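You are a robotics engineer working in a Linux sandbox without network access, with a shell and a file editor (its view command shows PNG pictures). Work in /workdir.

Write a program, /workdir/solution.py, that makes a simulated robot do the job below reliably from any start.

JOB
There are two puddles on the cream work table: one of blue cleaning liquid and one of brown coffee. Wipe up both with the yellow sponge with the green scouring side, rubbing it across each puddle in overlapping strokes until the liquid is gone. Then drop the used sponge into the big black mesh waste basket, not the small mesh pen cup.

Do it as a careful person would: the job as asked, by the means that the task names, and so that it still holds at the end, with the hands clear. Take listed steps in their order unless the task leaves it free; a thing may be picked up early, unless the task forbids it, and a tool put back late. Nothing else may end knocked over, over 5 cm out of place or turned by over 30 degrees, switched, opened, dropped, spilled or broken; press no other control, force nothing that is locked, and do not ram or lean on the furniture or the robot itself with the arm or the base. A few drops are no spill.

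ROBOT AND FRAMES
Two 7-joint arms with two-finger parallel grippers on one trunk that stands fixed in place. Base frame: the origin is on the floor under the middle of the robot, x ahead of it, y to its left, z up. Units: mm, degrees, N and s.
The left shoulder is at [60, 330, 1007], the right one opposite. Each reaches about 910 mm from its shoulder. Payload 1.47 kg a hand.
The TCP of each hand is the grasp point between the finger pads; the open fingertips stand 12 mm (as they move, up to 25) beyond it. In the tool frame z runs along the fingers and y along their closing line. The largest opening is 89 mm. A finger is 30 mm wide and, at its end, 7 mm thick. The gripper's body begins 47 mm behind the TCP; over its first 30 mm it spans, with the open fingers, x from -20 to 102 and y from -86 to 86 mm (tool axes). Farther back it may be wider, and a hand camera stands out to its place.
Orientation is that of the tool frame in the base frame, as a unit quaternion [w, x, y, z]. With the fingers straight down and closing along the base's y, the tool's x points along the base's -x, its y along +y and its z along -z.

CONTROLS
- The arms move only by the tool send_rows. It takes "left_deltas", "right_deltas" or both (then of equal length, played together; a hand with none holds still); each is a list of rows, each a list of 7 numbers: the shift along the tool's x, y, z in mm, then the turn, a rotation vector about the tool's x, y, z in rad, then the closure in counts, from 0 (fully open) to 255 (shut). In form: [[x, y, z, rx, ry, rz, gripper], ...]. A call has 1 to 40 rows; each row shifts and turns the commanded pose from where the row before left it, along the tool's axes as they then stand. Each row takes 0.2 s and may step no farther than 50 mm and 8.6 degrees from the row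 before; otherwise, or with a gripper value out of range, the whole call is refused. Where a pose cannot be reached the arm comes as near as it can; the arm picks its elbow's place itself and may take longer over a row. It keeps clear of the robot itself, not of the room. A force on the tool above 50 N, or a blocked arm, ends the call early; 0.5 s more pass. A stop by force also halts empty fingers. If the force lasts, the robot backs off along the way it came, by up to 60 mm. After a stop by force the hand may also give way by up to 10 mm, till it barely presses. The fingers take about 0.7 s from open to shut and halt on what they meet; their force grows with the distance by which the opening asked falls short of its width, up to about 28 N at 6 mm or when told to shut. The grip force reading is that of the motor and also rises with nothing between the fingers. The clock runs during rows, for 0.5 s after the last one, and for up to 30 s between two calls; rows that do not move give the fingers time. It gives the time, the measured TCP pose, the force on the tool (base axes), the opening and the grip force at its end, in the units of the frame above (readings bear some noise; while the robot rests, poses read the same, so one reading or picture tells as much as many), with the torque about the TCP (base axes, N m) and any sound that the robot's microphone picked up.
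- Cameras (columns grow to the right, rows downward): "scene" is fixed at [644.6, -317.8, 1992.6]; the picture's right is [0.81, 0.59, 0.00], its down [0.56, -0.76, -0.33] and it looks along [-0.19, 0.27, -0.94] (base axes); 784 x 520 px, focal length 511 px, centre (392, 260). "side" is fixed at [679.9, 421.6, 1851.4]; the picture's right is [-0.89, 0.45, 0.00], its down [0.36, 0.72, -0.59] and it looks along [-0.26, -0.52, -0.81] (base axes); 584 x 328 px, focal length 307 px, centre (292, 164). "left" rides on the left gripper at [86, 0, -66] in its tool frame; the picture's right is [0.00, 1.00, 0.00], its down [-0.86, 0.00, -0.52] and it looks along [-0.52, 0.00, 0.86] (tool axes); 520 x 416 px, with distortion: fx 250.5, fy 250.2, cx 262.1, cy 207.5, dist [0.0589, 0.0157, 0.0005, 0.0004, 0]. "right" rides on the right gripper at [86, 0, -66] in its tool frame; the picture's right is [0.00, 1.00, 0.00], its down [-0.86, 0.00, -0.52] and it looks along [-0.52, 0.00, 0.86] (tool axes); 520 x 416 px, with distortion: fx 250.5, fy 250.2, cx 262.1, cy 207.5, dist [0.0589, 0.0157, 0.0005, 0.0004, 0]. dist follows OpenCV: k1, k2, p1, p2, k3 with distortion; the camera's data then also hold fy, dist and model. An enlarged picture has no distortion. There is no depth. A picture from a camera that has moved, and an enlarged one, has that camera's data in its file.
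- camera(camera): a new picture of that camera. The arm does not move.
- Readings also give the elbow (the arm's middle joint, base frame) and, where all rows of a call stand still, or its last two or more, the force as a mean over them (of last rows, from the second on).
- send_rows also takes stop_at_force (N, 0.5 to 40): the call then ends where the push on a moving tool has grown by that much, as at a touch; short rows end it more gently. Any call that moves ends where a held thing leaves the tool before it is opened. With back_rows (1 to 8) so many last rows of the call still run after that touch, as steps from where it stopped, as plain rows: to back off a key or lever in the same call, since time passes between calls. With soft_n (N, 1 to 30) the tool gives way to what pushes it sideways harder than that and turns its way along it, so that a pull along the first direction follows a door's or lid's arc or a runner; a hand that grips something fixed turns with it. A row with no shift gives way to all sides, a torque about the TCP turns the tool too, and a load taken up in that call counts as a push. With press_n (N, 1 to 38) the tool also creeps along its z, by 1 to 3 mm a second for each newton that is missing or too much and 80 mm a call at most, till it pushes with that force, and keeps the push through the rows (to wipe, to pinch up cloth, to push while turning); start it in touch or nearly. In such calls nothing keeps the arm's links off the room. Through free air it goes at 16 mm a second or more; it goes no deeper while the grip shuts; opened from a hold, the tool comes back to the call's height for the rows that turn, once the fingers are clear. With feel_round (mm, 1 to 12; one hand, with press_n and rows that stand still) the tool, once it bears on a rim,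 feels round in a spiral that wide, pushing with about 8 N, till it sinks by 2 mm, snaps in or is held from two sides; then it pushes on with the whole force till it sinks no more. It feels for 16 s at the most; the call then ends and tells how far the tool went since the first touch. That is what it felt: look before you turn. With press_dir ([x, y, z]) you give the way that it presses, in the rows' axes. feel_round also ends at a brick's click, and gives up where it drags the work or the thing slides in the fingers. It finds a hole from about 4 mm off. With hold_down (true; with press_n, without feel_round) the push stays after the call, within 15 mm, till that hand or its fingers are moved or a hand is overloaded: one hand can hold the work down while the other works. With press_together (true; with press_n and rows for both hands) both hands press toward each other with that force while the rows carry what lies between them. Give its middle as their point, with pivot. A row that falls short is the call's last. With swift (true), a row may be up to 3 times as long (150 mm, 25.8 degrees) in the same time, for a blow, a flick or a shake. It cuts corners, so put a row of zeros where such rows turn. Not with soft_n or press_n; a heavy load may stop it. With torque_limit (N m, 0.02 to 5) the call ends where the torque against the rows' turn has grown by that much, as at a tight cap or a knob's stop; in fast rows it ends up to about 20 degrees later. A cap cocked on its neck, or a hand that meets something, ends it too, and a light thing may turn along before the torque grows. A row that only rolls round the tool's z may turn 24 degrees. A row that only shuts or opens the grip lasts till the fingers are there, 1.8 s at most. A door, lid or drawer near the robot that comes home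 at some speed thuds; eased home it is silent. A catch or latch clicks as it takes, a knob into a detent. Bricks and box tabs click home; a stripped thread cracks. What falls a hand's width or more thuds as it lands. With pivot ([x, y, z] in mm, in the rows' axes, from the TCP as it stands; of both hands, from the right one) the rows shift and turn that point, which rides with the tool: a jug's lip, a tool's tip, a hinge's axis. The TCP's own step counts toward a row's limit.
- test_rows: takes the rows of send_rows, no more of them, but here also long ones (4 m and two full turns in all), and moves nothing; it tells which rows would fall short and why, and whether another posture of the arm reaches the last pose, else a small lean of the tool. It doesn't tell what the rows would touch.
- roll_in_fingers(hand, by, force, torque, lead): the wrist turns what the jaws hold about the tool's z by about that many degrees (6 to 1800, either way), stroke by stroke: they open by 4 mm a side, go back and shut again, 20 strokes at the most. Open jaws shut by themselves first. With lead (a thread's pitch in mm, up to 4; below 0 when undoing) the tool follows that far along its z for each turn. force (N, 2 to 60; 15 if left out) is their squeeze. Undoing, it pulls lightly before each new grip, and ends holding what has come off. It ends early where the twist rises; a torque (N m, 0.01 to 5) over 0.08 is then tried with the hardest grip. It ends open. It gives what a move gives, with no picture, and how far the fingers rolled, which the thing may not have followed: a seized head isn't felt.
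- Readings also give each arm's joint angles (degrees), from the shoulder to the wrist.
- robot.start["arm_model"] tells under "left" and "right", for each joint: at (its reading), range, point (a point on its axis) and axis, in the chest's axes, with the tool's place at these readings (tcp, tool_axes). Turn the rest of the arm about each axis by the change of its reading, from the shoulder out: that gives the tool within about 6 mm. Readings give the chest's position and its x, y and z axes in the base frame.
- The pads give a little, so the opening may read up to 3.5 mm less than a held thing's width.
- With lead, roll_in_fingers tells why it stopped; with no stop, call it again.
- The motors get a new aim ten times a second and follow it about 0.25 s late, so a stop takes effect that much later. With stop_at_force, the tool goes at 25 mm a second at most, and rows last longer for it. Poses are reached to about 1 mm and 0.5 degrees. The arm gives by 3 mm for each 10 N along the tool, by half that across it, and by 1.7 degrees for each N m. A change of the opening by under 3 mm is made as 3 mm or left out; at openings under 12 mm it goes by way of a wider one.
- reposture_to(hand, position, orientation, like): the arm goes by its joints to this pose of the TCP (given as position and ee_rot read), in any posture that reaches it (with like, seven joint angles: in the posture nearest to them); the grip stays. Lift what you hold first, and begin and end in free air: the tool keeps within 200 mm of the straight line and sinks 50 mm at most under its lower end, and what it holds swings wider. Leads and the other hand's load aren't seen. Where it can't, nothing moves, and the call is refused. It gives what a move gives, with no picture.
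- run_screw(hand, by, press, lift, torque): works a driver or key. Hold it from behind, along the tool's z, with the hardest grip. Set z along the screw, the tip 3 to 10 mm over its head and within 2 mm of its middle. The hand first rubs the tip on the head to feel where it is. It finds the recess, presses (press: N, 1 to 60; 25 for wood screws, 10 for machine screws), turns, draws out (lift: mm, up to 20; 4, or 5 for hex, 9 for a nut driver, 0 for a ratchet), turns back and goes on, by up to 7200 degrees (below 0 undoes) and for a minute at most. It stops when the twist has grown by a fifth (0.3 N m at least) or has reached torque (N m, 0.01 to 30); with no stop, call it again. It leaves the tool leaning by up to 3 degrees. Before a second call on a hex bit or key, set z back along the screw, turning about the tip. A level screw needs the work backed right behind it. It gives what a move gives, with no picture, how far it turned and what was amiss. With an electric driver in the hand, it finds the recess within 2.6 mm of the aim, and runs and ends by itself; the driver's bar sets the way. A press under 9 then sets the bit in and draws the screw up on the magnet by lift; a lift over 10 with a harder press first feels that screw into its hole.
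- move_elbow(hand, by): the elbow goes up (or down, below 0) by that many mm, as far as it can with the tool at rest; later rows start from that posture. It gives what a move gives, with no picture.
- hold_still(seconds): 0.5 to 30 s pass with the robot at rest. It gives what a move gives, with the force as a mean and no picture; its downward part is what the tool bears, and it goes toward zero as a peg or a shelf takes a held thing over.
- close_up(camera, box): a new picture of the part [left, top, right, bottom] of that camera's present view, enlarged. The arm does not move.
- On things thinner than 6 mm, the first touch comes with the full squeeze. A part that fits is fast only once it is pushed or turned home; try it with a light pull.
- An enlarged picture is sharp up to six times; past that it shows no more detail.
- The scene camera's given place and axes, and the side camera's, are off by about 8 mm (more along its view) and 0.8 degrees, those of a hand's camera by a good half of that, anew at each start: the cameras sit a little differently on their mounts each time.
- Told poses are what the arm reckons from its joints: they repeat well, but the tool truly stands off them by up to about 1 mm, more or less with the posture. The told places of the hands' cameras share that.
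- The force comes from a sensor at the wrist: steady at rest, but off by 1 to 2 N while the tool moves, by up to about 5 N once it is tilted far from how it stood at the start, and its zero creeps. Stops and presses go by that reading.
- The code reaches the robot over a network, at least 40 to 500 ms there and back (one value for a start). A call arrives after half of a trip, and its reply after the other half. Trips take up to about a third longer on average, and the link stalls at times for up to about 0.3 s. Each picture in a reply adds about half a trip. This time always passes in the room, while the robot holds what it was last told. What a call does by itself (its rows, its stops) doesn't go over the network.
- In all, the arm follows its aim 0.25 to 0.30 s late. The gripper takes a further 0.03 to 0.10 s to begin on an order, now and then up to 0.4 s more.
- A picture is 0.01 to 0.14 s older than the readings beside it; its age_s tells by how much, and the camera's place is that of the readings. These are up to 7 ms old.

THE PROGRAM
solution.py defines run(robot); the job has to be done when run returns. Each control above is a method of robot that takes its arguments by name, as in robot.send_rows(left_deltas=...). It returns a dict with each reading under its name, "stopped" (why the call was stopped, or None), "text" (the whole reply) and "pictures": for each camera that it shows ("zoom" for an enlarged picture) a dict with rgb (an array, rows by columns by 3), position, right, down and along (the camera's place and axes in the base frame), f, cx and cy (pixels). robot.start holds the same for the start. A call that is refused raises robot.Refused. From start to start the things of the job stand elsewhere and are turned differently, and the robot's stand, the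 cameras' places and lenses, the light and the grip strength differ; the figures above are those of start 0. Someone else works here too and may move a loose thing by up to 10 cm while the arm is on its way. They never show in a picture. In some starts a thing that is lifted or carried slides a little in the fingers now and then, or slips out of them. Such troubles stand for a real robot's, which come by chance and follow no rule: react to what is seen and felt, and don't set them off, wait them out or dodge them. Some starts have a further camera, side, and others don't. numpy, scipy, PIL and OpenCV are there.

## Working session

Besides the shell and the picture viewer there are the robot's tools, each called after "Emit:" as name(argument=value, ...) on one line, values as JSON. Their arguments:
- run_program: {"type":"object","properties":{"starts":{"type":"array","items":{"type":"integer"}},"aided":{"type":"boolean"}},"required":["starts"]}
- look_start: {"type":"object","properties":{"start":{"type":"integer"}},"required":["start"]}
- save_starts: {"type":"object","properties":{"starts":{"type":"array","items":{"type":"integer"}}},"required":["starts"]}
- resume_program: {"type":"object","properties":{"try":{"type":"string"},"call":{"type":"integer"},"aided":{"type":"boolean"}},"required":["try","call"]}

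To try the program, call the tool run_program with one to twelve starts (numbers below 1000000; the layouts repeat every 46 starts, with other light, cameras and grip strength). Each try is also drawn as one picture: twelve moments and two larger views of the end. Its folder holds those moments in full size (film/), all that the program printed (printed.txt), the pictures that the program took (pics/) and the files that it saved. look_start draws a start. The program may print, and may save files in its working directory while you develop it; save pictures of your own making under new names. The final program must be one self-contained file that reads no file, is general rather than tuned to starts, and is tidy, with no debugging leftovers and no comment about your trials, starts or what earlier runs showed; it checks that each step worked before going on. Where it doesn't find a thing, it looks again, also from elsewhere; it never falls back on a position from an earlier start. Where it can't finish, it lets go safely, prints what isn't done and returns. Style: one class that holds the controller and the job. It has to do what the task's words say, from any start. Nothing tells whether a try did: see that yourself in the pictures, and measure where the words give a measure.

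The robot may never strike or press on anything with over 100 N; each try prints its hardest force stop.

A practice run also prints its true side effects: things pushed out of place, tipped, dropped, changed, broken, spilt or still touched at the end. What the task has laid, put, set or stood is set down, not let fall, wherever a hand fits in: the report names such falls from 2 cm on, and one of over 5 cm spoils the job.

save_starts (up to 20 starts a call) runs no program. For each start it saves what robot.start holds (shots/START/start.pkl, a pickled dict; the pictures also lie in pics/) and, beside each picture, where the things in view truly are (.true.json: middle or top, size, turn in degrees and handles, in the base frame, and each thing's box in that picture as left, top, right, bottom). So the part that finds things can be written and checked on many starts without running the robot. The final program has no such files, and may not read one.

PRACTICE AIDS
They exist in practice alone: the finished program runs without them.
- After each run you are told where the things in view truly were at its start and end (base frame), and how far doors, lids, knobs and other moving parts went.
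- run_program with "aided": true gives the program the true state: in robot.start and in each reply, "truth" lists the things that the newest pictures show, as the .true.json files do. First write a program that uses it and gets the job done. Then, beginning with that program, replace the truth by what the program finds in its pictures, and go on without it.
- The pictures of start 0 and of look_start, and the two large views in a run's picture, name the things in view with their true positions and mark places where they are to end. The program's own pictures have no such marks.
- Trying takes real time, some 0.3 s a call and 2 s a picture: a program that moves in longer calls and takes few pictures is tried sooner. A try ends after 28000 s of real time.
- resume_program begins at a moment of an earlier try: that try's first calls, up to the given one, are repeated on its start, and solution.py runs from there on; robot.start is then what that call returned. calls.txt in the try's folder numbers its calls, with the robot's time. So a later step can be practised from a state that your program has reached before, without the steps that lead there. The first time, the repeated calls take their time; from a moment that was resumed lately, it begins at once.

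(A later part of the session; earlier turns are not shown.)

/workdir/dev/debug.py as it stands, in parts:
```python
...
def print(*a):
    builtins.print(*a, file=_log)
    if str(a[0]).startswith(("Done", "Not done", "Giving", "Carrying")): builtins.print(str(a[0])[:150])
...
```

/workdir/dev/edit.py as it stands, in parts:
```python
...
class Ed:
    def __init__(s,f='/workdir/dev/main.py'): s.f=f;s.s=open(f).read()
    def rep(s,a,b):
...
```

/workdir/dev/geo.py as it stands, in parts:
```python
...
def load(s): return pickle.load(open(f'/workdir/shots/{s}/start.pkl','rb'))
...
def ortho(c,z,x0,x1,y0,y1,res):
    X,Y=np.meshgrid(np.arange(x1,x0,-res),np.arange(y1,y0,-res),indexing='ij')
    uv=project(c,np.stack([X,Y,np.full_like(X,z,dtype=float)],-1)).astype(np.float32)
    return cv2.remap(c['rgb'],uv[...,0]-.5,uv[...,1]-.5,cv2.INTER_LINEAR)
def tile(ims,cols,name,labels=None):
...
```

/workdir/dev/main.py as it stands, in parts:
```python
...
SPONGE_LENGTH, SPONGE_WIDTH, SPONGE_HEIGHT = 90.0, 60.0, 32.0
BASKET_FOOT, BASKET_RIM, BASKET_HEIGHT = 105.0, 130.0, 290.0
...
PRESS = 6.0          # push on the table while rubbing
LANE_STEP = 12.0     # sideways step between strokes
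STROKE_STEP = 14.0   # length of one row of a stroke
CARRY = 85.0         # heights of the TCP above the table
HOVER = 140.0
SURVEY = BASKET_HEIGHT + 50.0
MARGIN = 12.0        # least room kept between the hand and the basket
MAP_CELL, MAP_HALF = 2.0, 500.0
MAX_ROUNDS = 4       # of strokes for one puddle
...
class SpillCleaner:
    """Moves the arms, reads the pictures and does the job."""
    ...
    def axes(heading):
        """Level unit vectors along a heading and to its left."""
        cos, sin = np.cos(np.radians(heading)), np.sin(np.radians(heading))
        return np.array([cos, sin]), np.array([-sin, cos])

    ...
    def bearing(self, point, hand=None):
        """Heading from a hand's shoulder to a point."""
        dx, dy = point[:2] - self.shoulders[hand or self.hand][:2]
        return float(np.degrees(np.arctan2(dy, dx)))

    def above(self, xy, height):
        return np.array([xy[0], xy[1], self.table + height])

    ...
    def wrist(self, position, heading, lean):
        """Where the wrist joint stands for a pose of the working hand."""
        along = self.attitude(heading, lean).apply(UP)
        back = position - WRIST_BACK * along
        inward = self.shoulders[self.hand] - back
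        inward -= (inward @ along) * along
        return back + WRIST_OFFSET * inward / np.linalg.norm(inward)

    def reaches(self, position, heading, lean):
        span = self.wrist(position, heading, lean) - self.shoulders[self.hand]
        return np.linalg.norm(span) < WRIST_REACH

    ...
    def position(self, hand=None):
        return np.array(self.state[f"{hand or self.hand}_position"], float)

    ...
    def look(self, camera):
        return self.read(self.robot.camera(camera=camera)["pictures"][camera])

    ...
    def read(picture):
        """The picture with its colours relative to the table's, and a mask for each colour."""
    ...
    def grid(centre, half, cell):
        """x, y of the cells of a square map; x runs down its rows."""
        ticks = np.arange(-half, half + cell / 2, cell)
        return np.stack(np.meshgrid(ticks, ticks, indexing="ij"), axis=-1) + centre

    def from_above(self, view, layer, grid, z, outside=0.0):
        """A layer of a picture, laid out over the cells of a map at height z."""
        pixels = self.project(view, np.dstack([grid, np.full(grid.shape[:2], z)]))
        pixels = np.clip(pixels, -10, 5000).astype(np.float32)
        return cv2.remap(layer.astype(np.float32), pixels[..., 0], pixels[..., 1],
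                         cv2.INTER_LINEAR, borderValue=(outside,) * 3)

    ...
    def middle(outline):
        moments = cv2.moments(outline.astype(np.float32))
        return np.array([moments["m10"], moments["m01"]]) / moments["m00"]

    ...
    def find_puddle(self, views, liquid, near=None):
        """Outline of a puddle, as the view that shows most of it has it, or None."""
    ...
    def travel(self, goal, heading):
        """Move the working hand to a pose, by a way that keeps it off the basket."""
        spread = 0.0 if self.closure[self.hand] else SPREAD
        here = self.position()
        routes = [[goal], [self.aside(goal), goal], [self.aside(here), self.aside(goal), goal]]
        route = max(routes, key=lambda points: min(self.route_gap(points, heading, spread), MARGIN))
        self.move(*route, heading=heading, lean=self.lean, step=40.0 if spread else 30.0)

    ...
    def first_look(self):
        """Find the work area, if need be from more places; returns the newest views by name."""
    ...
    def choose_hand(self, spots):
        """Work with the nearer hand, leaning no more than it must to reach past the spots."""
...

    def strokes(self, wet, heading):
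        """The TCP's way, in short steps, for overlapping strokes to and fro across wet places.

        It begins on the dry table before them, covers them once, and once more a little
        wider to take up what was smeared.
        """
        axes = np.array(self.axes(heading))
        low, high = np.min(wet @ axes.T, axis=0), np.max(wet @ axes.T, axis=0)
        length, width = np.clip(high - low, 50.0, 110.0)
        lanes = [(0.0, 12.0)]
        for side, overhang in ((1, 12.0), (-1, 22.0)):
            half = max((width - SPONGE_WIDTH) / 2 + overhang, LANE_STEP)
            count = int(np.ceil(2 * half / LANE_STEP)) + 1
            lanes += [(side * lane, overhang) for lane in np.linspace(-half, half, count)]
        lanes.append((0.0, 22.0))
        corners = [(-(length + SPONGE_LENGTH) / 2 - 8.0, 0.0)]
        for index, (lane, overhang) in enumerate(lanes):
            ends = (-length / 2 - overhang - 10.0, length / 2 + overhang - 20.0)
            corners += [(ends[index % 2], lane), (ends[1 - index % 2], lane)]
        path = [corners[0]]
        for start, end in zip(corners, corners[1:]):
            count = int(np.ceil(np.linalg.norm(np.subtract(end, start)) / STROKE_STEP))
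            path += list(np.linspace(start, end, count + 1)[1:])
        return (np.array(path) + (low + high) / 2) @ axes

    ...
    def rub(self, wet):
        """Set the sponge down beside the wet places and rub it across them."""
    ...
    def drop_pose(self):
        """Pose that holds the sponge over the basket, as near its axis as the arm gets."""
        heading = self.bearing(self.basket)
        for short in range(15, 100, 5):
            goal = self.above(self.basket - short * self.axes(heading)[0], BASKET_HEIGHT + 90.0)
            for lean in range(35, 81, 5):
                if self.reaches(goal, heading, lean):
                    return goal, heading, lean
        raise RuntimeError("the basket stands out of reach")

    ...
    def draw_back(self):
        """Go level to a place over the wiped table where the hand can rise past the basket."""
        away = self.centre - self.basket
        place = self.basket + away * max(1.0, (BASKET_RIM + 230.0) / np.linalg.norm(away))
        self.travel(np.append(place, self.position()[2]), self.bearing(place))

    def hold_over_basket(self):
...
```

View /workdir/runs/017_start23/film.png

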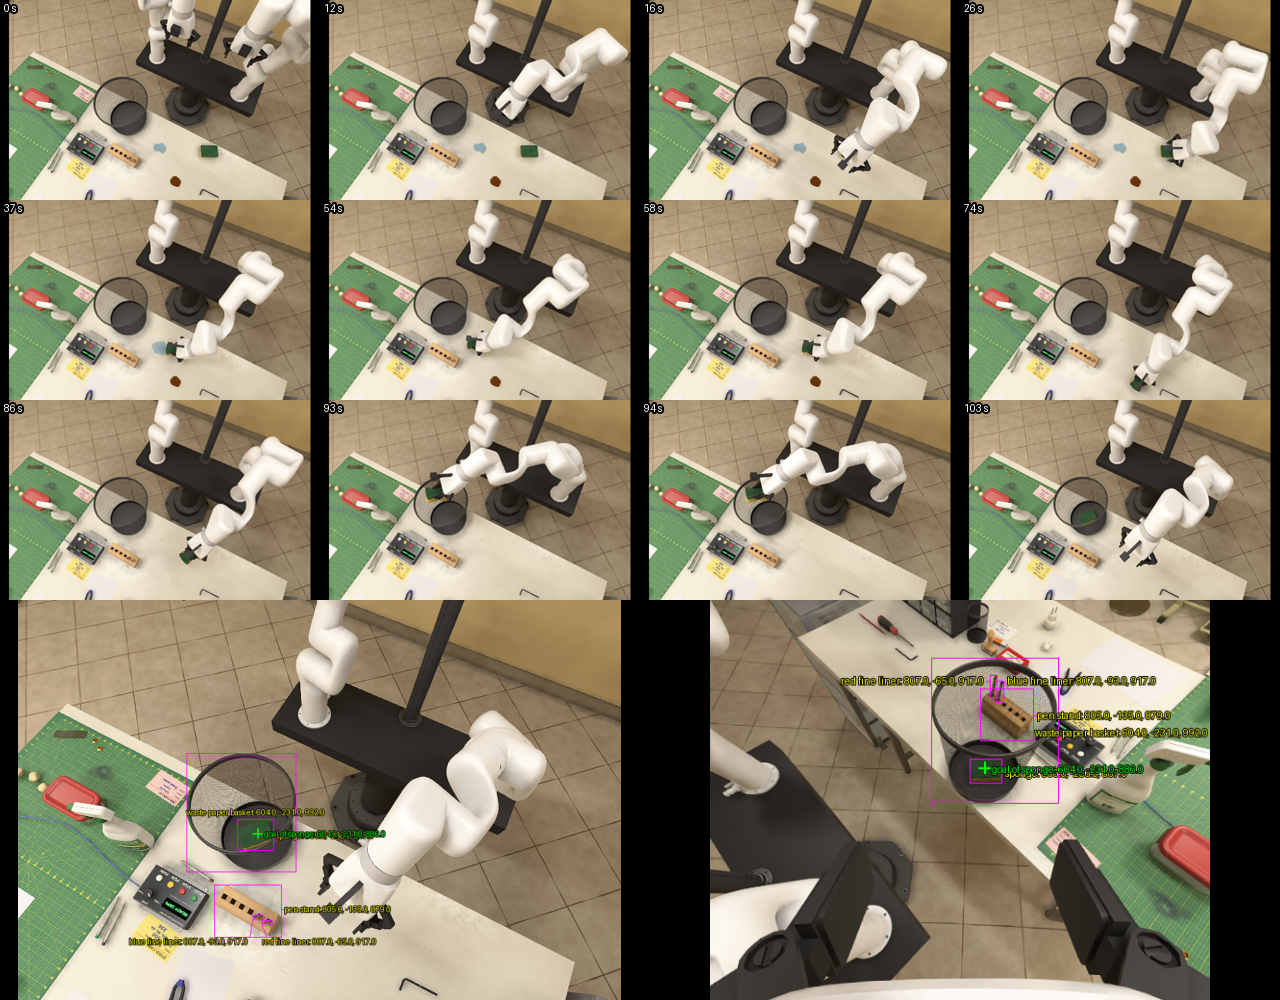

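```bash
cd /workdir && cat runs/017_start23/pics/000_left.json | head -c 900; echo; cat > dev/t10.py <<'EOF'
import sys,glob,json,cv2,numpy as np,pickle,os
sys.path.insert(0,'/workdir/dev')
import main
from geo import load
class R: pass
def pic(f):
    d=json.load(open(f[:-4]+'.json'))
    d={k:(np.array(v) if isinstance(v,list) else v) for k,v in d.items()}
    d['rgb']=cv2.imread(f)[:,:,::-1].copy(); return d
for run in sorted(glob.glob('/workdir/runs/'+sys.argv[1])):
    r=R(); r.start=load(0)
    r.start['pictures']={os.path.basename(f)[4:-4]:pic(f) for f in glob.glob(run+'/pics/000_*.png')}
    c=main.SpillCleaner(r); c.first_look(); 
    c.choose_hand([c.middle(o) for o in c.puddles.values()]); 
    away=c.centre-c.basket
    place=c.basket+away*max(1,360/np.linalg.norm(away))
    p=np.append(place,847+380)
    span=np.linalg.norm(c.wrist(p,c.bearing(place),c.lean)-c.shoulders[c.hand])
    print(run[-11:],'lean',c.lean,'place',place.round(),'span %.0f'%span,[c.middle(o).round() for o in c.puddles.values()],'short' if 'short' in open(run+'/printed.txt').read() else '')
EOF
python dev/t10.py '017_*'
```

```text
{"position": [187.8, 165.7, 1393.9], "right": [-0.0007, 1.0, -0.0005], "down": [0.8554, 0.0009, 0.5181], "along": [0.5181, -0.0001, -0.8554], "f": 250.5, "cx": 262.1, "cy": 207.5, "fy": 250.2, "dist": [0.0589, 0.0157, 0.0005, 0.0004, 0], "model": "radial", "age_s": 0.024}
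017_start20 lean 25.0 place [687.  93.] span 645 [array([625.,   5.]), array([744., 163.])] 
017_start21 lean 25.0 place [608. 152.] span 576 [array([544.,  55.]), array([661., 213.])] 
017_start22 lean 30.0 place [742. 156.] span 650 [array([682.,  77.]), array([803., 236.])] 
017_start23 lean 30.0 place [734. 103.] span 655 [array([671.,  22.]), array([795., 179.])] short
017_start24 lean 25.0 place [677.  63.] span 647 [array([616., -16.]), array([738., 141.])] 
017_start25 lean 25.0 place [695.  62.] span 660 [array([633., -18.]), array([756., 143.])] short
017_start26 lean 25.0 place [676.  99.] span 635 [array([616.,  19.]), array([736., 180.])] 
017_start27 lean 30.0 place [753. 194.] span 651 [array([670.,  63.]), array([792., 222.])] 
017_start28 lean 30.0 place [740.  96.] span 662 [array([680.,  11.]), array([798., 170.])] short
017_start29 lean 25.0 place [682.  55.] span 653 [array([616., -23.]), array([749., 133.])] 
017_start30 lean 25.0 place [688. 141.] span 634 [array([625.,  66.]), array([750., 211.])] 
017_start31 lean 25.0 place [680.  38.] span 657 [array([619., -43.]), array([740., 117.])] short
```

```bash
cd /workdir && cat > dev/t11.py <<'EOF'
import sys,glob,json,cv2,numpy as np,pickle,os
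sys.path.insert(0,'/workdir/dev')
import main
from geo import load
class R: pass
def pic(f):
    d=json.load(open(f[:-4]+'.json'))
    d={k:(np.array(v) if isinstance(v,list) else v) for k,v in d.items()}
    d['rgb']=cv2.imread(f)[:,:,::-1].copy(); return d
for run in sorted(sum([glob.glob('/workdir/runs/'+a) for a in sys.argv[1:]],[])):
    r=R(); r.start=load(0)
    r.start['pictures']={os.path.basename(f)[4:-4]:pic(f) for f in glob.glob(run+'/pics/000_*.png')}
    c=main.SpillCleaner(r); c.first_look(); c.table=847.
    spots=[c.middle(o) for o in c.puddles.values()]
    c.choose_hand(spots)
    sp=lambda p,h,l=None: round(np.linalg.norm(c.wrist(p,h,l or c.lean)-c.shoulders[c.hand]))
    h=c.bearing(c.centre)
    s=[sp(c.above(x-120*c.axes(h)[0],main.SURVEY),h) for x in spots]
    q=[]
    for off in ((0,0),(-60,250),(-60,-200)):
        x=c.centre+off; h=c.bearing(x); q.append(sp(c.above(x-120*c.axes(h)[0],main.SURVEY),h))
    i=[sp(c.above(x-100*c.axes(c.bearing(x))[0]+125*c.axes(c.bearing(x))[1],155),c.bearing(x)) for x in spots]
    g,h,l=c.drop_pose()
    b=sp(np.append(g[:2]-130*c.axes(h)[0],g[2]),h,40)
    print(run[-11:],'lean',c.lean,'survey',s,'search',q,'inspect',i,'drop',sp(g,h,l),l,round(np.linalg.norm(g[:2]-c.basket)),'behind',b)
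EOF
python dev/t11.py '017_*' '007_*' '008_*'
```

```text
007_start47 lean 25.0 survey [485, 519] search [494, 431, 532] inspect [394, 438] drop 617 45 15 behind 535
007_start48 lean 25.0 survey [513, 552] search [524, 457, 559] inspect [430, 478] drop 621 50 15 behind 555
007_start49 lean 25.0 survey [539, 561] search [544, 461, 589] inspect [463, 489] drop 624 55 15 behind 574
007_start50 lean 25.0 survey [533, 568] search [544, 465, 587] inspect [456, 499] drop 624 70 15 behind 609
007_start51 lean 25.0 survey [518, 549] search [526, 459, 560] inspect [436, 475] drop 613 50 15 behind 548
007_start52 lean 30.0 survey [536, 574] search [548, 464, 589] inspect [466, 511] drop 626 70 15 behind 610
007_start54 lean 25.0 survey [463, 503] search [474, 428, 500] inspect [363, 417] drop 618 35 15 behind 500
007_start55 lean 25.0 survey [499, 532] search [507, 440, 545] inspect [411, 453] drop 618 45 15 behind 536
007_start57 lean 25.0 survey [503, 542] search [514, 452, 545] inspect [416, 466] drop 618 50 15 behind 553
007_start58 lean 25.0 survey [502, 550] search [518, 464, 541] inspect [415, 475] drop 618 35 15 behind 499
008_start59 lean 25.0 survey [524, 554] search [531, 453, 574] inspect [443, 481] drop 619 50 15 behind 554
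008_start60 lean 25.0 survey [535, 582] search [551, 484, 579] inspect [457, 514] drop 629 55 15 behind 579
008_start61 lean 25.0 survey [494, 517] search [497, 425, 544] inspect [405, 434] drop 622 45 15 behind 540
008_start63 lean 25.0 survey [516, 545] search [522, 447, 565] inspect [433, 469] drop 617 60 15 behind 581
008_start64 lean 25.0 survey [463, 496] search [471, 417, 505] inspect [363, 408] drop 619 40 15 behind 519
008_start65 lean 25.0 survey [521, 563] search [534, 467, 566] inspect [439, 492] drop 628 50 15 behind 562
008_start92 lean 25.0 survey [478, 507] search [484, 422, 523] inspect [383, 422] drop 629 35 15 behind 509
008_start93 lean 25.0 survey [485, 514] search [491, 430, 528] inspect [393, 431] drop 626 40 15 behind 525
008_start94 lean 25.0 survey [506, 539] search [514, 444, 554] inspect [421, 462] drop 620 50 15 behind 555
008_start95 lean 25.0 survey [528, 554] search [533, 456, 575] inspect [449, 480] drop 622 55 15 behind 572
008_start96 lean 25.0 survey [524, 544] search [526, 452, 567] inspect [444, 469] drop 620 65 15 behind 595
008_start97 lean 25.0 survey [517, 551] search [528, 459, 563] inspect [436, 477] drop 624 50 15 behind 558
017_start20 lean 25.0 survey [519, 557] search [530, 460, 565] inspect [437, 484] drop 613 55 15 behind 564
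017_start21 lean 25.0 survey [459, 493] search [468, 419, 498] inspect [358, 404] drop 605 35 15 behind 488
017_start22 lean 30.0 survey [511, 568] search [532, 477, 548] inspect [434, 504] drop 625 50 15 behind 560
017_start23 lean 30.0 survey [520, 569] search [537, 468, 565] inspect [445, 505] drop 617 50 15 behind 552
017_start24 lean 25.0 survey [521, 556] search [531, 456, 571] inspect [440, 483] drop 625 50 15 behind 559
017_start25 lean 25.0 survey [533, 569] search [543, 466, 582] inspect [454, 499] drop 625 80 15 behind 621
017_start26 lean 25.0 survey [509, 548] search [520, 455, 553] inspect [424, 473] drop 622 60 15 behind 585
017_start27 lean 30.0 survey [507, 561] search [526, 469, 546] inspect [429, 496] drop 609 40 15 behind 510
017_start28 lean 30.0 survey [529, 573] search [543, 472, 574] inspect [457, 510] drop 617 60 15 behind 581
017_start29 lean 25.0 survey [524, 566] search [537, 459, 578] inspect [443, 495] drop 617 50 15 behind 552
017_start30 lean 25.0 survey [500, 553] search [519, 464, 543] inspect [413, 480] drop 619 45 15 behind 537
017_start31 lean 25.0 survey [533, 563] search [540, 458, 585] inspect [455, 491] drop 626 60 15 behind 589
```

```bash
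cd /workdir && cat > dev/e15.py <<'EOF'
s=open('/workdir/dev/main.py').read()
def rep(a,b):
    global s
    assert s.count(a)==1,(a,s.count(a)); s=s.replace(a,b)
rep("SURVEY = BASKET_HEIGHT + 50.0\n","SURVEY = BASKET_HEIGHT + 50.0\nDROP = BASKET_HEIGHT + 90.0\n")
rep("self.axes(heading)[0], BASKET_HEIGHT + 90.0)","self.axes(heading)[0], DROP)")
rep("""        place = self.basket + away * max(1.0, (BASKET_RIM + 230.0) / np.linalg.norm(away))
        self.travel(np.append(place, self.position()[2]), self.bearing(place))
""","""        clear = self.basket + away * max(1.0, (BASKET_RIM + 230.0) / np.linalg.norm(away))
        heading = self.bearing(clear)
        for short in range(0, 200, 10):
            place = clear - short * self.axes(heading)[0]
            if self.reaches(self.above(place, DROP), heading, self.lean):
                break
        self.travel(np.append(place, self.position()[2]), heading)
""")
open('/workdir/dev/main.py','w').write(s)
EOF
python dev/e15.py && diff dev/main_v3.py dev/main.py
cat > dev/final.py <<'EOF'
# per run: the puddles before (survey view) and both after (inspection views), mapped from above; and the basket
import sys,glob,json,cv2,numpy as np,os,re
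sys.path.insert(0,'/workdir/dev')
import main
from geo import load,tile,ortho
class R: pass
def pic(f):
    d=json.load(open(f[:-4]+'.json'))
    d={k:(np.array(v) if isinstance(v,list) else v) for k,v in d.items()}
    d['rgb']=cv2.imread(f)[:,:,::-1].copy(); return d
ims=[];labs=[]
for run in sorted(sum([glob.glob('/workdir/runs/'+a) for a in sys.argv[1:]],[])):
    r=R(); r.start=load(0)
    r.start['pictures']={os.path.basename(f)[4:-4]:pic(f) for f in glob.glob(run+'/pics/000_*.png')}
    c=main.SpillCleaner(r); c.first_look(); c.table=847.
    L=[pic(f) for f in sorted(glob.glob(run+'/pics/*_left.png'))]
    v=[c.read(p) for p in L[1:3]]
    mids=[c.middle(c.find_puddle(v,k,c.middle(c.puddles[k]))) for k in main.LIQUIDS]
    o=lambda p,m:ortho(p,847,m[0]-80,m[0]+80,m[1]-80,m[1]+80,1.0)
    last=L[-1]['rgb']
    ims+=[o(L[1],mids[0]),o(L[-3],mids[0]),o(L[2],mids[1]),o(L[-4],mids[1]),cv2.resize(last[:,52:468],(160,160),interpolation=cv2.INTER_AREA)]
    labs+=[run.split('start')[1],'','','','']
    g=L[4]; tcp=g['position']
    tool_z=-0.52*g['down']+0.86*g['along']; tool_x=-0.86*g['down']-0.52*g['along']
    print(run[-11:],'gripped at',(tcp-86*tool_x+66*tool_z).round(),len(L))
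tile(ims,10,'/workdir/view/a.png',labs)
EOF
python dev/final.py '017_*'
```

```text
42a43
> DROP = BASKET_HEIGHT + 90.0
826c827
<             goal = self.above(self.basket - short * self.axes(heading)[0], BASKET_HEIGHT + 90.0)
---
>             goal = self.above(self.basket - short * self.axes(heading)[0], DROP)
845,846c846,852
<         place = self.basket + away * max(1.0, (BASKET_RIM + 230.0) / np.linalg.norm(away))
<         self.travel(np.append(place, self.position()[2]), self.bearing(place))
---
>         clear = self.basket + away * max(1.0, (BASKET_RIM + 230.0) / np.linalg.norm(away))
>         heading = self.bearing(clear)
>         for short in range(0, 200, 10):
>             place = clear - short * self.axes(heading)[0]
>             if self.reaches(self.above(place, DROP), heading, self.lean):
>                 break
>         self.travel(np.append(place, self.position()[2]), heading)
017_start20 gripped at [586. 301. 881.] 12
017_start21 gripped at [489. 186. 881.] 12
017_start22 gripped at [614. 199. 881.] 12
017_start23 gripped at [562. 278. 881.] 12
017_start24 gripped at [516. 148. 881.] 12
017_start25 gripped at [569.  99. 881.] 12
017_start26 gripped at [606. 363. 881.] 12
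017_start27 gripped at [639. 314. 882.] 12
017_start28 gripped at [680. 332. 881.] 12
017_start29 gripped at [587. 247. 881.] 12
017_start30 gripped at [569. 216. 881.] 12
017_start31 gripped at [521. 260. 881.] 12
```

View /workdir/view/a.png

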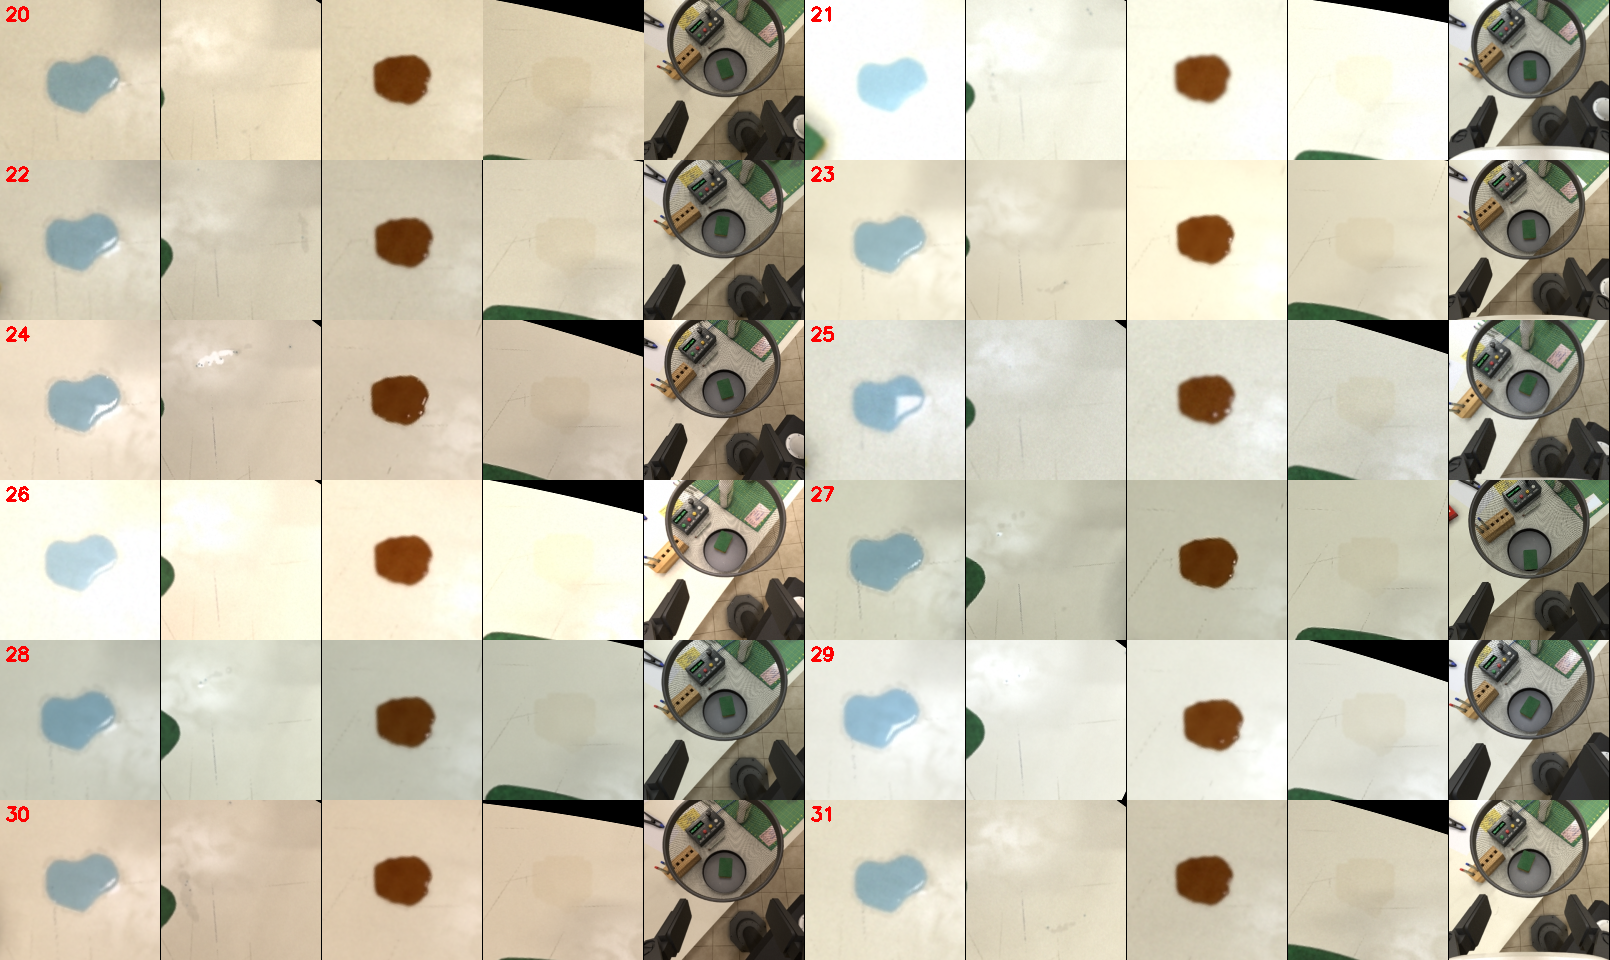

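```bash
cd /workdir && cat > dev/t12.py <<'EOF'
import sys,glob,json,cv2,numpy as np,os
sys.path.insert(0,'/workdir/dev')
from geo import tile,ortho
def pic(f):
    d=json.load(open(f[:-4]+'.json'))
    d={k:(np.array(v) if isinstance(v,list) else v) for k,v in d.items()}
    d['rgb']=cv2.imread(f)[:,:,::-1].copy(); return d
ims=[];labs=[]
for s,m in ((24,(616,-16)),(30,(625,66)),(27,(670,63))):
    fs=sorted(glob.glob(f'/workdir/runs/017_start{s}/pics/*_left.png'))
    for f in (fs[1],fs[-5],fs[-3],fs[-2]):
        im=ortho(pic(f),847,m[0]-100,m[0]+100,m[1]-100,m[1]+100,0.5).astype(np.float32)
        med=np.median(im.reshape(-1,3),axis=0)
        ims.append(np.clip(170+500*(im/med-1),0,255).astype(np.uint8)); labs.append(f'{s} {os.path.basename(f)}')
tile(ims,4,'/workdir/view/a.png',labs)
EOF
python dev/t12.py
```

```text
/workdir/dev/t12.py:14: RuntimeWarning: divide by zero encountered in divide
  ims.append(np.clip(170+500*(im/med-1),0,255).astype(np.uint8)); labs.append(f'{s} {os.path.basename(f)}')
/workdir/dev/t12.py:14: RuntimeWarning: invalid value encountered in divide
  ims.append(np.clip(170+500*(im/med-1),0,255).astype(np.uint8)); labs.append(f'{s} {os.path.basename(f)}')
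/workdir/dev/t12.py:14: RuntimeWarning: invalid value encountered in cast
  ims.append(np.clip(170+500*(im/med-1),0,255).astype(np.uint8)); labs.append(f'{s} {os.path.basename(f)}')
```

View /workdir/view/a.png

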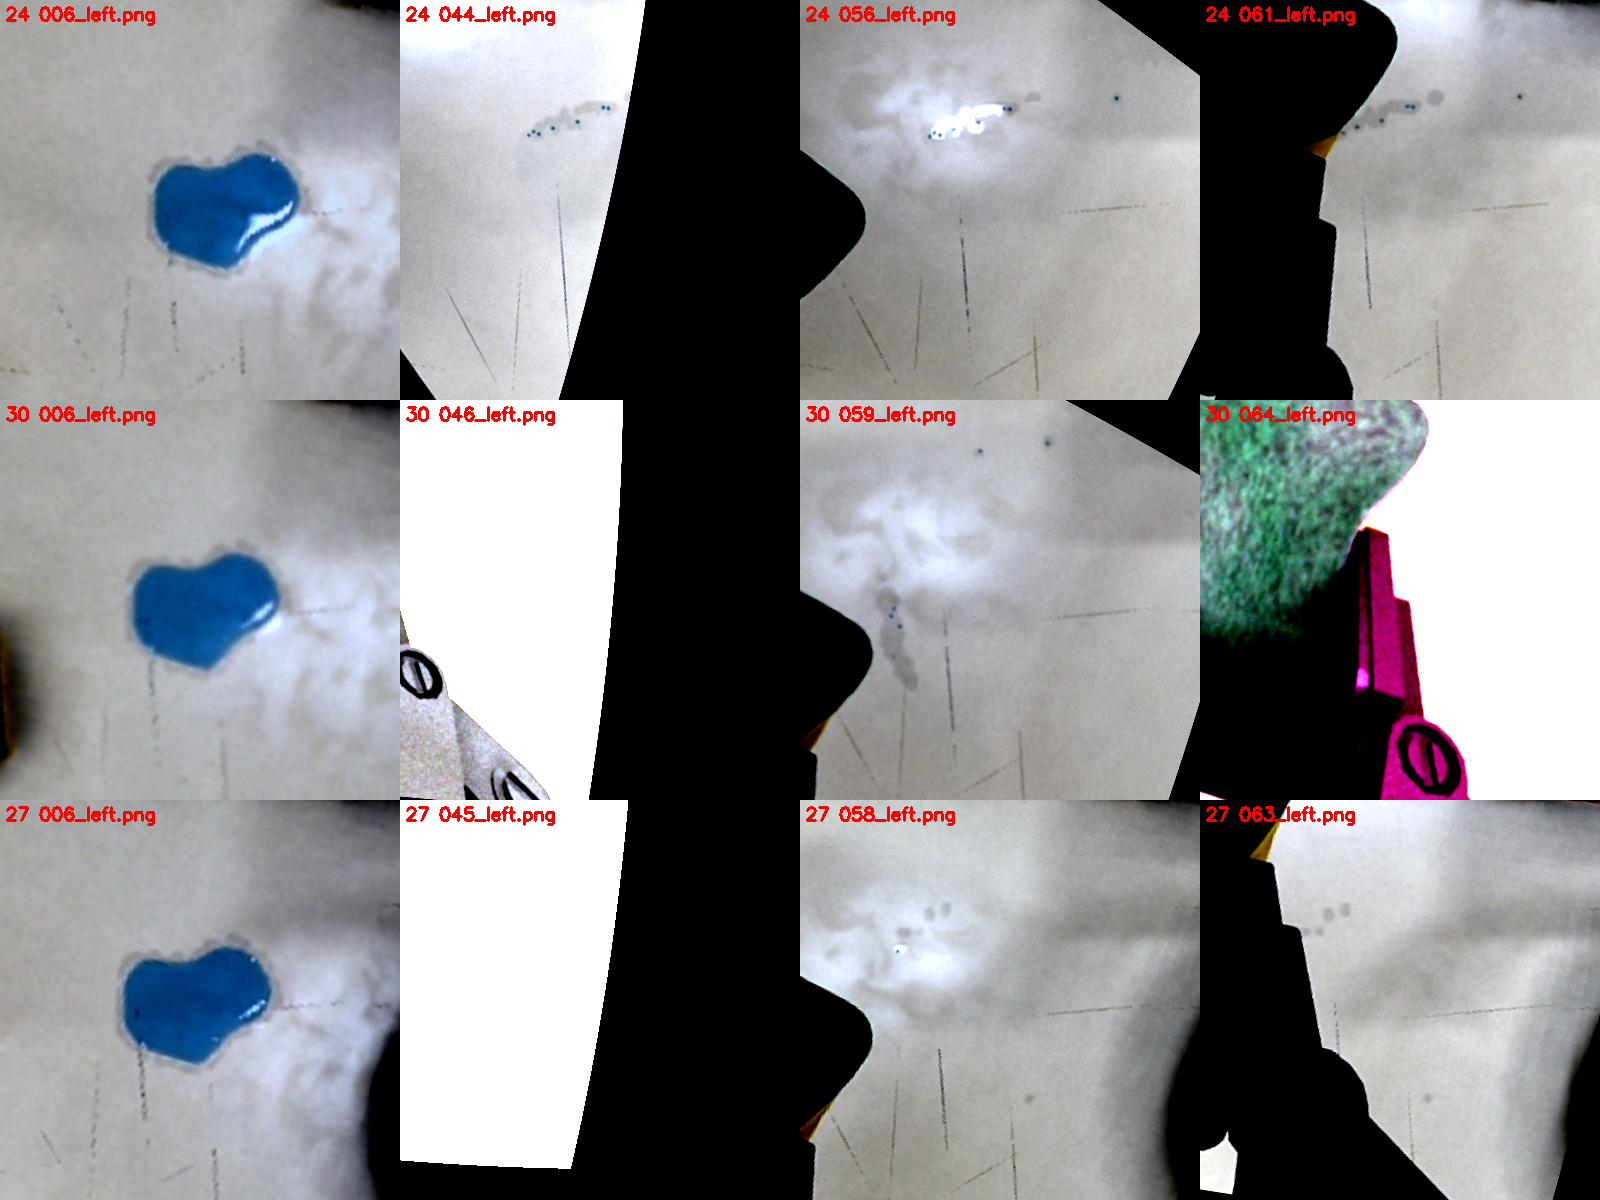

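```bash
cd /workdir && cat > dev/exp1.py <<'EOF'


# ---- experiment: how do the droplets develop ----
def _exp():
    def shot(self, tag):
        m = self.middle(self.puddles["blue"]); h = self.bearing(m)
        place = m + np.array((-100, 125)) @ np.array(self.axes(h))
        self.travel(self.above(place, HOVER + 15.0), h)
        v = self.look(self.hand)
        g = self.grid(m, 130.0, 0.5)
        im = self.from_above(v, v["rgb"], g, self.table)[::-1, ::-1]
        med = np.median(im.reshape(-1, 3), axis=0) + 1
        self.n = getattr(self, "n", 0) + 1
        cv2.imwrite(f"x{self.n:02d}_{tag}.png", np.clip(170 + 500 * (im / med - 1), 0, 255).astype(np.uint8)[..., ::-1])
    wipe, plan = SpillCleaner.wipe, SpillCleaner.plan_strokes
    def wipe2(self):
        shot(self, "before")
        self.rub(self.puddles["blue"]); self.rounds["blue"] = 1
        shot(self, "rub1")
        self.robot.hold_still(seconds=30); shot(self, "wait30")
        self.rub(self.puddles["blue"]); shot(self, "rub2")
        self.rub(self.puddles["blue"]); shot(self, "rub3")
        self.rub(self.puddles["coffee"]); self.rounds["coffee"] = 1
        shot(self, "aftercoffee")
        wipe(self)
    SpillCleaner.wipe = wipe2
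_exp()
EOF
cat dev/main.py dev/debug.py dev/exp1.py > solution.py
```

```text
(no output)
```

Emit:
run_program(starts=[24,30])

```text
start 24: the program ran to its end; ended at 195 s after 94 calls; force stops 0; side effects: none; picture: runs/018_start24/film.png
truly, at the start (base frame, mm): sponge middle [527.0, 151.0, 863.0]; waste paper basket middle [556.0, -292.0, 992.0], turned -9.0 degrees
truly, at the end (base frame, mm): sponge middle [549.0, -291.0, 867.0]; waste paper basket middle [556.0, -292.0, 992.0], turned -9.0 degrees; red fine liner middle [757.0, -115.0, 917.0], turned -90.0 degrees; blue fine liner middle [757.0, -143.0, 917.0], turned -90.0 degrees; hex key middle [719.0, 315.0, 849.0], turned -88.0 degrees; pen stand middle [755.0, -185.0, 879.0], turned -90.0 degrees
truly, parts that move: second right small parts cabinet drawer slides from 0 (shut) to 125 (open) mm: 0 at the start, 0 to 0 on the way, 0 at the end; third right small parts cabinet drawer slides from 0 (shut) to 125 (open) mm: 0 at the start, 0 to 0 on the way, 0 at the end; ink pad lid turns from 0 (shut) to 170 (open) degrees: -0 at the start, -0 to -0 on the way, -0 at the end; bottom right small parts cabinet drawer slides from 0 (shut) to 125 (open) mm: 0 at the start, 0 to 0 on the way, 0 at the end; plot key slides from 0 (shut) to 3 (open) mm: -0 at the start, -0 to -0 on the way, -0 at the end; stop key slides from 0 (shut) to 3 (open) mm: -0 at the start, -0 to -0 on the way, -0 at the end; pen key slides from 0 (shut) to 3 (open) mm: -0 at the start, -0 to -0 on the way, -0 at the end; park key slides from 0 (shut) to 3 (open) mm: -0 at the start, -0 to -0 on the way, -0 at the end
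Done.

start 30: the program ran to its end; ended at 222 s after 94 calls; force stops 0; side effects: none; picture: runs/018_start30/film.png
truly, at the start (base frame, mm): sponge middle [573.0, 214.0, 863.0]; waste paper basket middle [590.0, -200.0, 992.0], turned -90.0 degrees
truly, at the end (base frame, mm): sponge middle [595.0, -212.0, 867.0]; waste paper basket middle [590.0, -200.0, 992.0], turned -90.0 degrees; red fine liner middle [757.0, -15.0, 917.0], turned -90.0 degrees; blue fine liner middle [757.0, -43.0, 917.0], turned -90.0 degrees; pen stand middle [755.0, -85.0, 879.0], turned -90.0 degrees; top right small parts cabinet drawer middle [985.0, 404.0, 1095.0], slid to 0.0 (shut 0.0, open 125.0)
truly, parts that move: top right small parts cabinet drawer slides from 0 (shut) to 125 (open) mm: 0 at the start, 0 to 0 on the way, 0 at the end; second right small parts cabinet drawer slides from 0 (shut) to 125 (open) mm: 0 at the start, 0 to 0 on the way, 0 at the end; top third small parts cabinet drawer slides from 0 (shut) to 125 (open) mm: 0 at the start, 0 to 0 on the way, 0 at the end; third right small parts cabinet drawer slides from 0 (shut) to 125 (open) mm: 0 at the start, 0 to 0 on the way, 0 at the end; ink pad lid turns from 0 (shut) to 170 (open) degrees: -0 at the start, -0 to -0 on the way, -0 at the end; plot key slides from 0 (shut) to 3 (open) mm: -0 at the start, -0 to -0 on the way, -0 at the end; stop key slides from 0 (shut) to 3 (open) mm: -0 at the start, -0 to -0 on the way, -0 at the end; pen key slides from 0 (shut) to 3 (open) mm: -0 at the start, -0 to -0 on the way, -0 at the end
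Done.
```

```bash
cd /workdir && cp dev/main.py solution.py && cat > dev/xs.py <<'EOF'
import sys,glob,cv2,os
from geo import tile
fs=sorted(glob.glob(f'/workdir/runs/{sys.argv[1]}*/x*.png'))
sz=int(sys.argv[3]) if len(sys.argv)>3 else 400
tile([cv2.resize(cv2.imread(f)[:,:,::-1],(sz,sz),interpolation=cv2.INTER_AREA) for f in fs],int(sys.argv[2]),'/workdir/view/a.png',[f.split('start')[1][:-4] for f in fs])
EOF
cd dev && python xs.py 018 4 420
```

```text
(no output)
```

View /workdir/view/a.png

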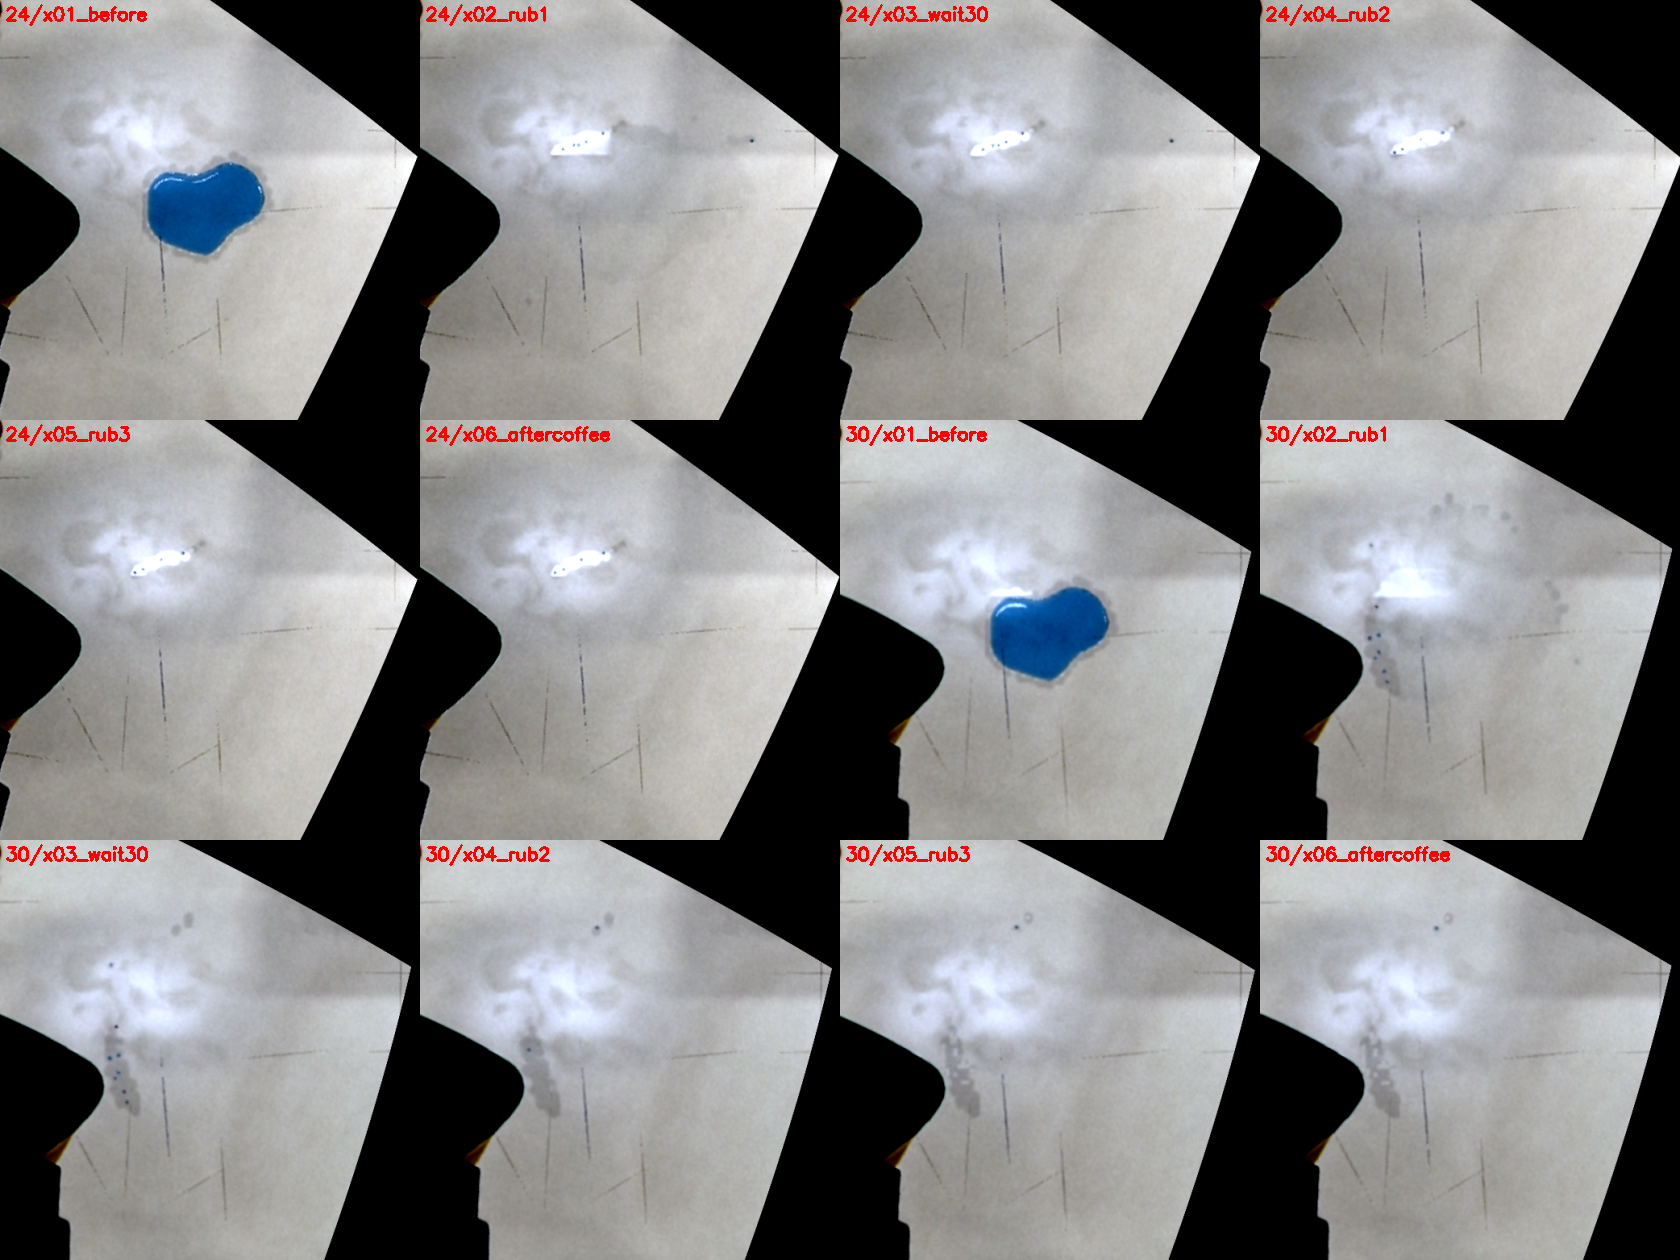

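```bash
cd /workdir && grep -E "survey|plan heading|pressed|find_residue" runs/018_start24/log.txt runs/018_start30/log.txt | cut -c1-220
```

```text
runs/018_start24/log.txt:survey left lean 25.0 table 841.0 [array([612.4, -27.8]), array([734.5, 129.3])] basket [ 545.2 -293.7] {'scene': array([ -2.8, -12.7]), 'right': array([-15. , -12.7]), 'side': array([-17.9,  15.
runs/018_start24/log.txt:   plan heading -73 bearing -33 n 90 clear 34 basket 46
runs/018_start24/log.txt:   pressed [592.2, 33.0, 883.3] [1.2, -2.6, 5.7] gap 8.4
runs/018_start24/log.txt:   plan heading -73 bearing -33 n 90 clear 34 basket 46
runs/018_start24/log.txt:   pressed [592.5, 33.1, 882.5] [1.2, -3.0, 6.1] gap 7.6
runs/018_start24/log.txt:   plan heading -73 bearing -33 n 90 clear 34 basket 46
runs/018_start24/log.txt:   pressed [591.6, 32.8, 882.8] [1.2, -3.0, 6.1] gap 7.9
runs/018_start24/log.txt:   plan heading -17 bearing -17 n 70 clear 30 basket 245
runs/018_start24/log.txt:   pressed [683.4, 146.3, 882.7] [3.4, -1.2, 6.1] gap 7.8
runs/018_start24/log.txt: 179.2 find_residue -> []
runs/018_start24/log.txt: 180.7 find_residue -> []
runs/018_start30/log.txt:survey left lean 25.0 table 845.0 [array([621.2,  64. ]), array([741.2, 223.5])] basket [ 590.1 -208.3] {'scene': array([-9.4, 12.6]), 'right': array([  4.3, -12.9]), 'side': array([ 3.9, -4. ])}
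runs/018_start30/log.txt:   plan heading 15 bearing -25 n 99 clear 29 basket 43
runs/018_start30/log.txt:   pressed [646.0, 67.3, 883.3] [-3.6, -1.1, 6.0] gap 7.9
runs/018_start30/log.txt:   plan heading 15 bearing -25 n 99 clear 29 basket 43
runs/018_start30/log.txt:   pressed [646.1, 66.4, 883.0] [-3.7, -1.2, 5.9] gap 7.6
runs/018_start30/log.txt:   plan heading 15 bearing -25 n 99 clear 29 basket 43
runs/018_start30/log.txt:   pressed [646.1, 66.5, 882.9] [-3.7, -1.4, 5.9] gap 7.5
runs/018_start30/log.txt:   plan heading -9 bearing -9 n 70 clear 38 basket 238
runs/018_start30/log.txt:   pressed [687.8, 231.8, 883.5] [2.8, -1.0, 5.4] gap 8.1
runs/018_start30/log.txt: 200.9 find_residue -> []
runs/018_start30/log.txt: 202.8 find_residue -> []
```

```bash
cd /workdir && cp dev/main.py dev/main_v4.py && cat dev/edit.py && cat > dev/e16.py <<'EOF'
import re
s=open('/workdir/dev/main.py').read()
a=s.index("    def strokes(self, wet, heading):"); b=s.index("        path = [corners[0]]")
s=s[:a]+'''    def strokes(self, wet, heading):
        """The TCP's way, in short steps, for overlapping strokes to and fro across wet places.

        Each sweep begins on the dry table before them and works from one side to the middle,
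        so that no liquid is pushed outward. Two wider sweeps then take up what was smeared.
        """
        axes = np.array(self.axes(heading))
        low, high = np.min(wet @ axes.T, axis=0), np.max(wet @ axes.T, axis=0)
        length, width = np.clip(high - low, 50.0, 110.0)
        near = -(length + SPONGE_LENGTH) / 2 - 8.0
        corners = []
        for overhang, side in product(OVERHANGS, (1, -1)):
            far = length / 2 + overhang - 25.0
            outer = max((width - SPONGE_WIDTH) / 2 + overhang, LANE_STEP)
            pairs = int(np.ceil((outer / LANE_STEP + 1) / 2))
            for out, back in np.linspace(side * outer, 0.0, 2 * pairs).reshape(-1, 2):
                corners += [(near, out), (far, out), (far, back), (near, back)]
'''+s[b:]
s=s.replace("LANE_STEP = 12.0     # sideways step between strokes\n","LANE_STEP = 15.0     # largest sideways step between strokes\nOVERHANGS = (12.0, 32.0)  # of the sponge past a puddle's side, in the first and last sweeps\n")
open('/workdir/dev/main.py','w').write(s)
EOF
python dev/e16.py && cat dev/main.py dev/debug.py > solution.py
cat > dev/drops.py <<'EOF'
# contrast-enhanced maps of both wiped places, from the inspection pictures
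import sys,glob,json,cv2,numpy as np,os,re
sys.path.insert(0,'/workdir/dev')
import main
from geo import load,tile,ortho
class R: pass
def pic(f):
    d=json.load(open(f[:-4]+'.json'))
    d={k:(np.array(v) if isinstance(v,list) else v) for k,v in d.items()}
    d['rgb']=cv2.imread(f)[:,:,::-1].copy(); return d
ims=[];labs=[]
for run in sum([sorted(glob.glob('/workdir/runs/'+a)) for a in sys.argv[2:]],[]):
    r=R(); r.start=load(0)
    r.start['pictures']={os.path.basename(f)[4:-4]:pic(f) for f in glob.glob(run+'/pics/000_*.png')}
    c=main.SpillCleaner(r); c.first_look(); c.table=847.
    L=[pic(f) for f in sorted(glob.glob(run+'/pics/*_left.png'))]
    v=[c.read(p) for p in L[1:3]]
    mids=[c.middle(c.find_puddle(v,k,c.middle(c.puddles[k]))) for k in main.LIQUIDS]
    for p,m,k in ((L[-3],mids[0],'b'),(L[-4],mids[1],'c')):
        if k not in sys.argv[1]: continue
        im=ortho(p,847,m[0]-115,m[0]+115,m[1]-115,m[1]+115,230/400).astype(np.float32)
        med=np.median(im[100:300,100:300].reshape(-1,3),axis=0)
        ims.append(np.clip(170+500*(im/med-1),0,255).astype(np.uint8)); labs.append(os.path.basename(run)+k)
tile(ims,4,'/workdir/view/a.png',labs)
EOF
```

```text
import re
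class Ed:
    def __init__(s,f='/workdir/dev/main.py'): s.f=f;s.s=open(f).read()
    def rep(s,a,b):
        assert s.s.count(a)==1,(s.s.count(a),a); s.s=s.s.replace(a,b)
    def method(s,name,text):
        m=re.search(r'(    @staticmethod\n)?    def '+name+r'\(.*?(?=\n    (?:def |@staticmethod|# ---)|\n\ndef run)',s.s,re.S)
        assert m,name
        s.s=s.s[:m.start()]+(text.strip('\n')+'\n' if text else '')+s.s[m.end()+(0 if text else 1):]
    def save(s): open(s.f,'w').write(s.s)
```

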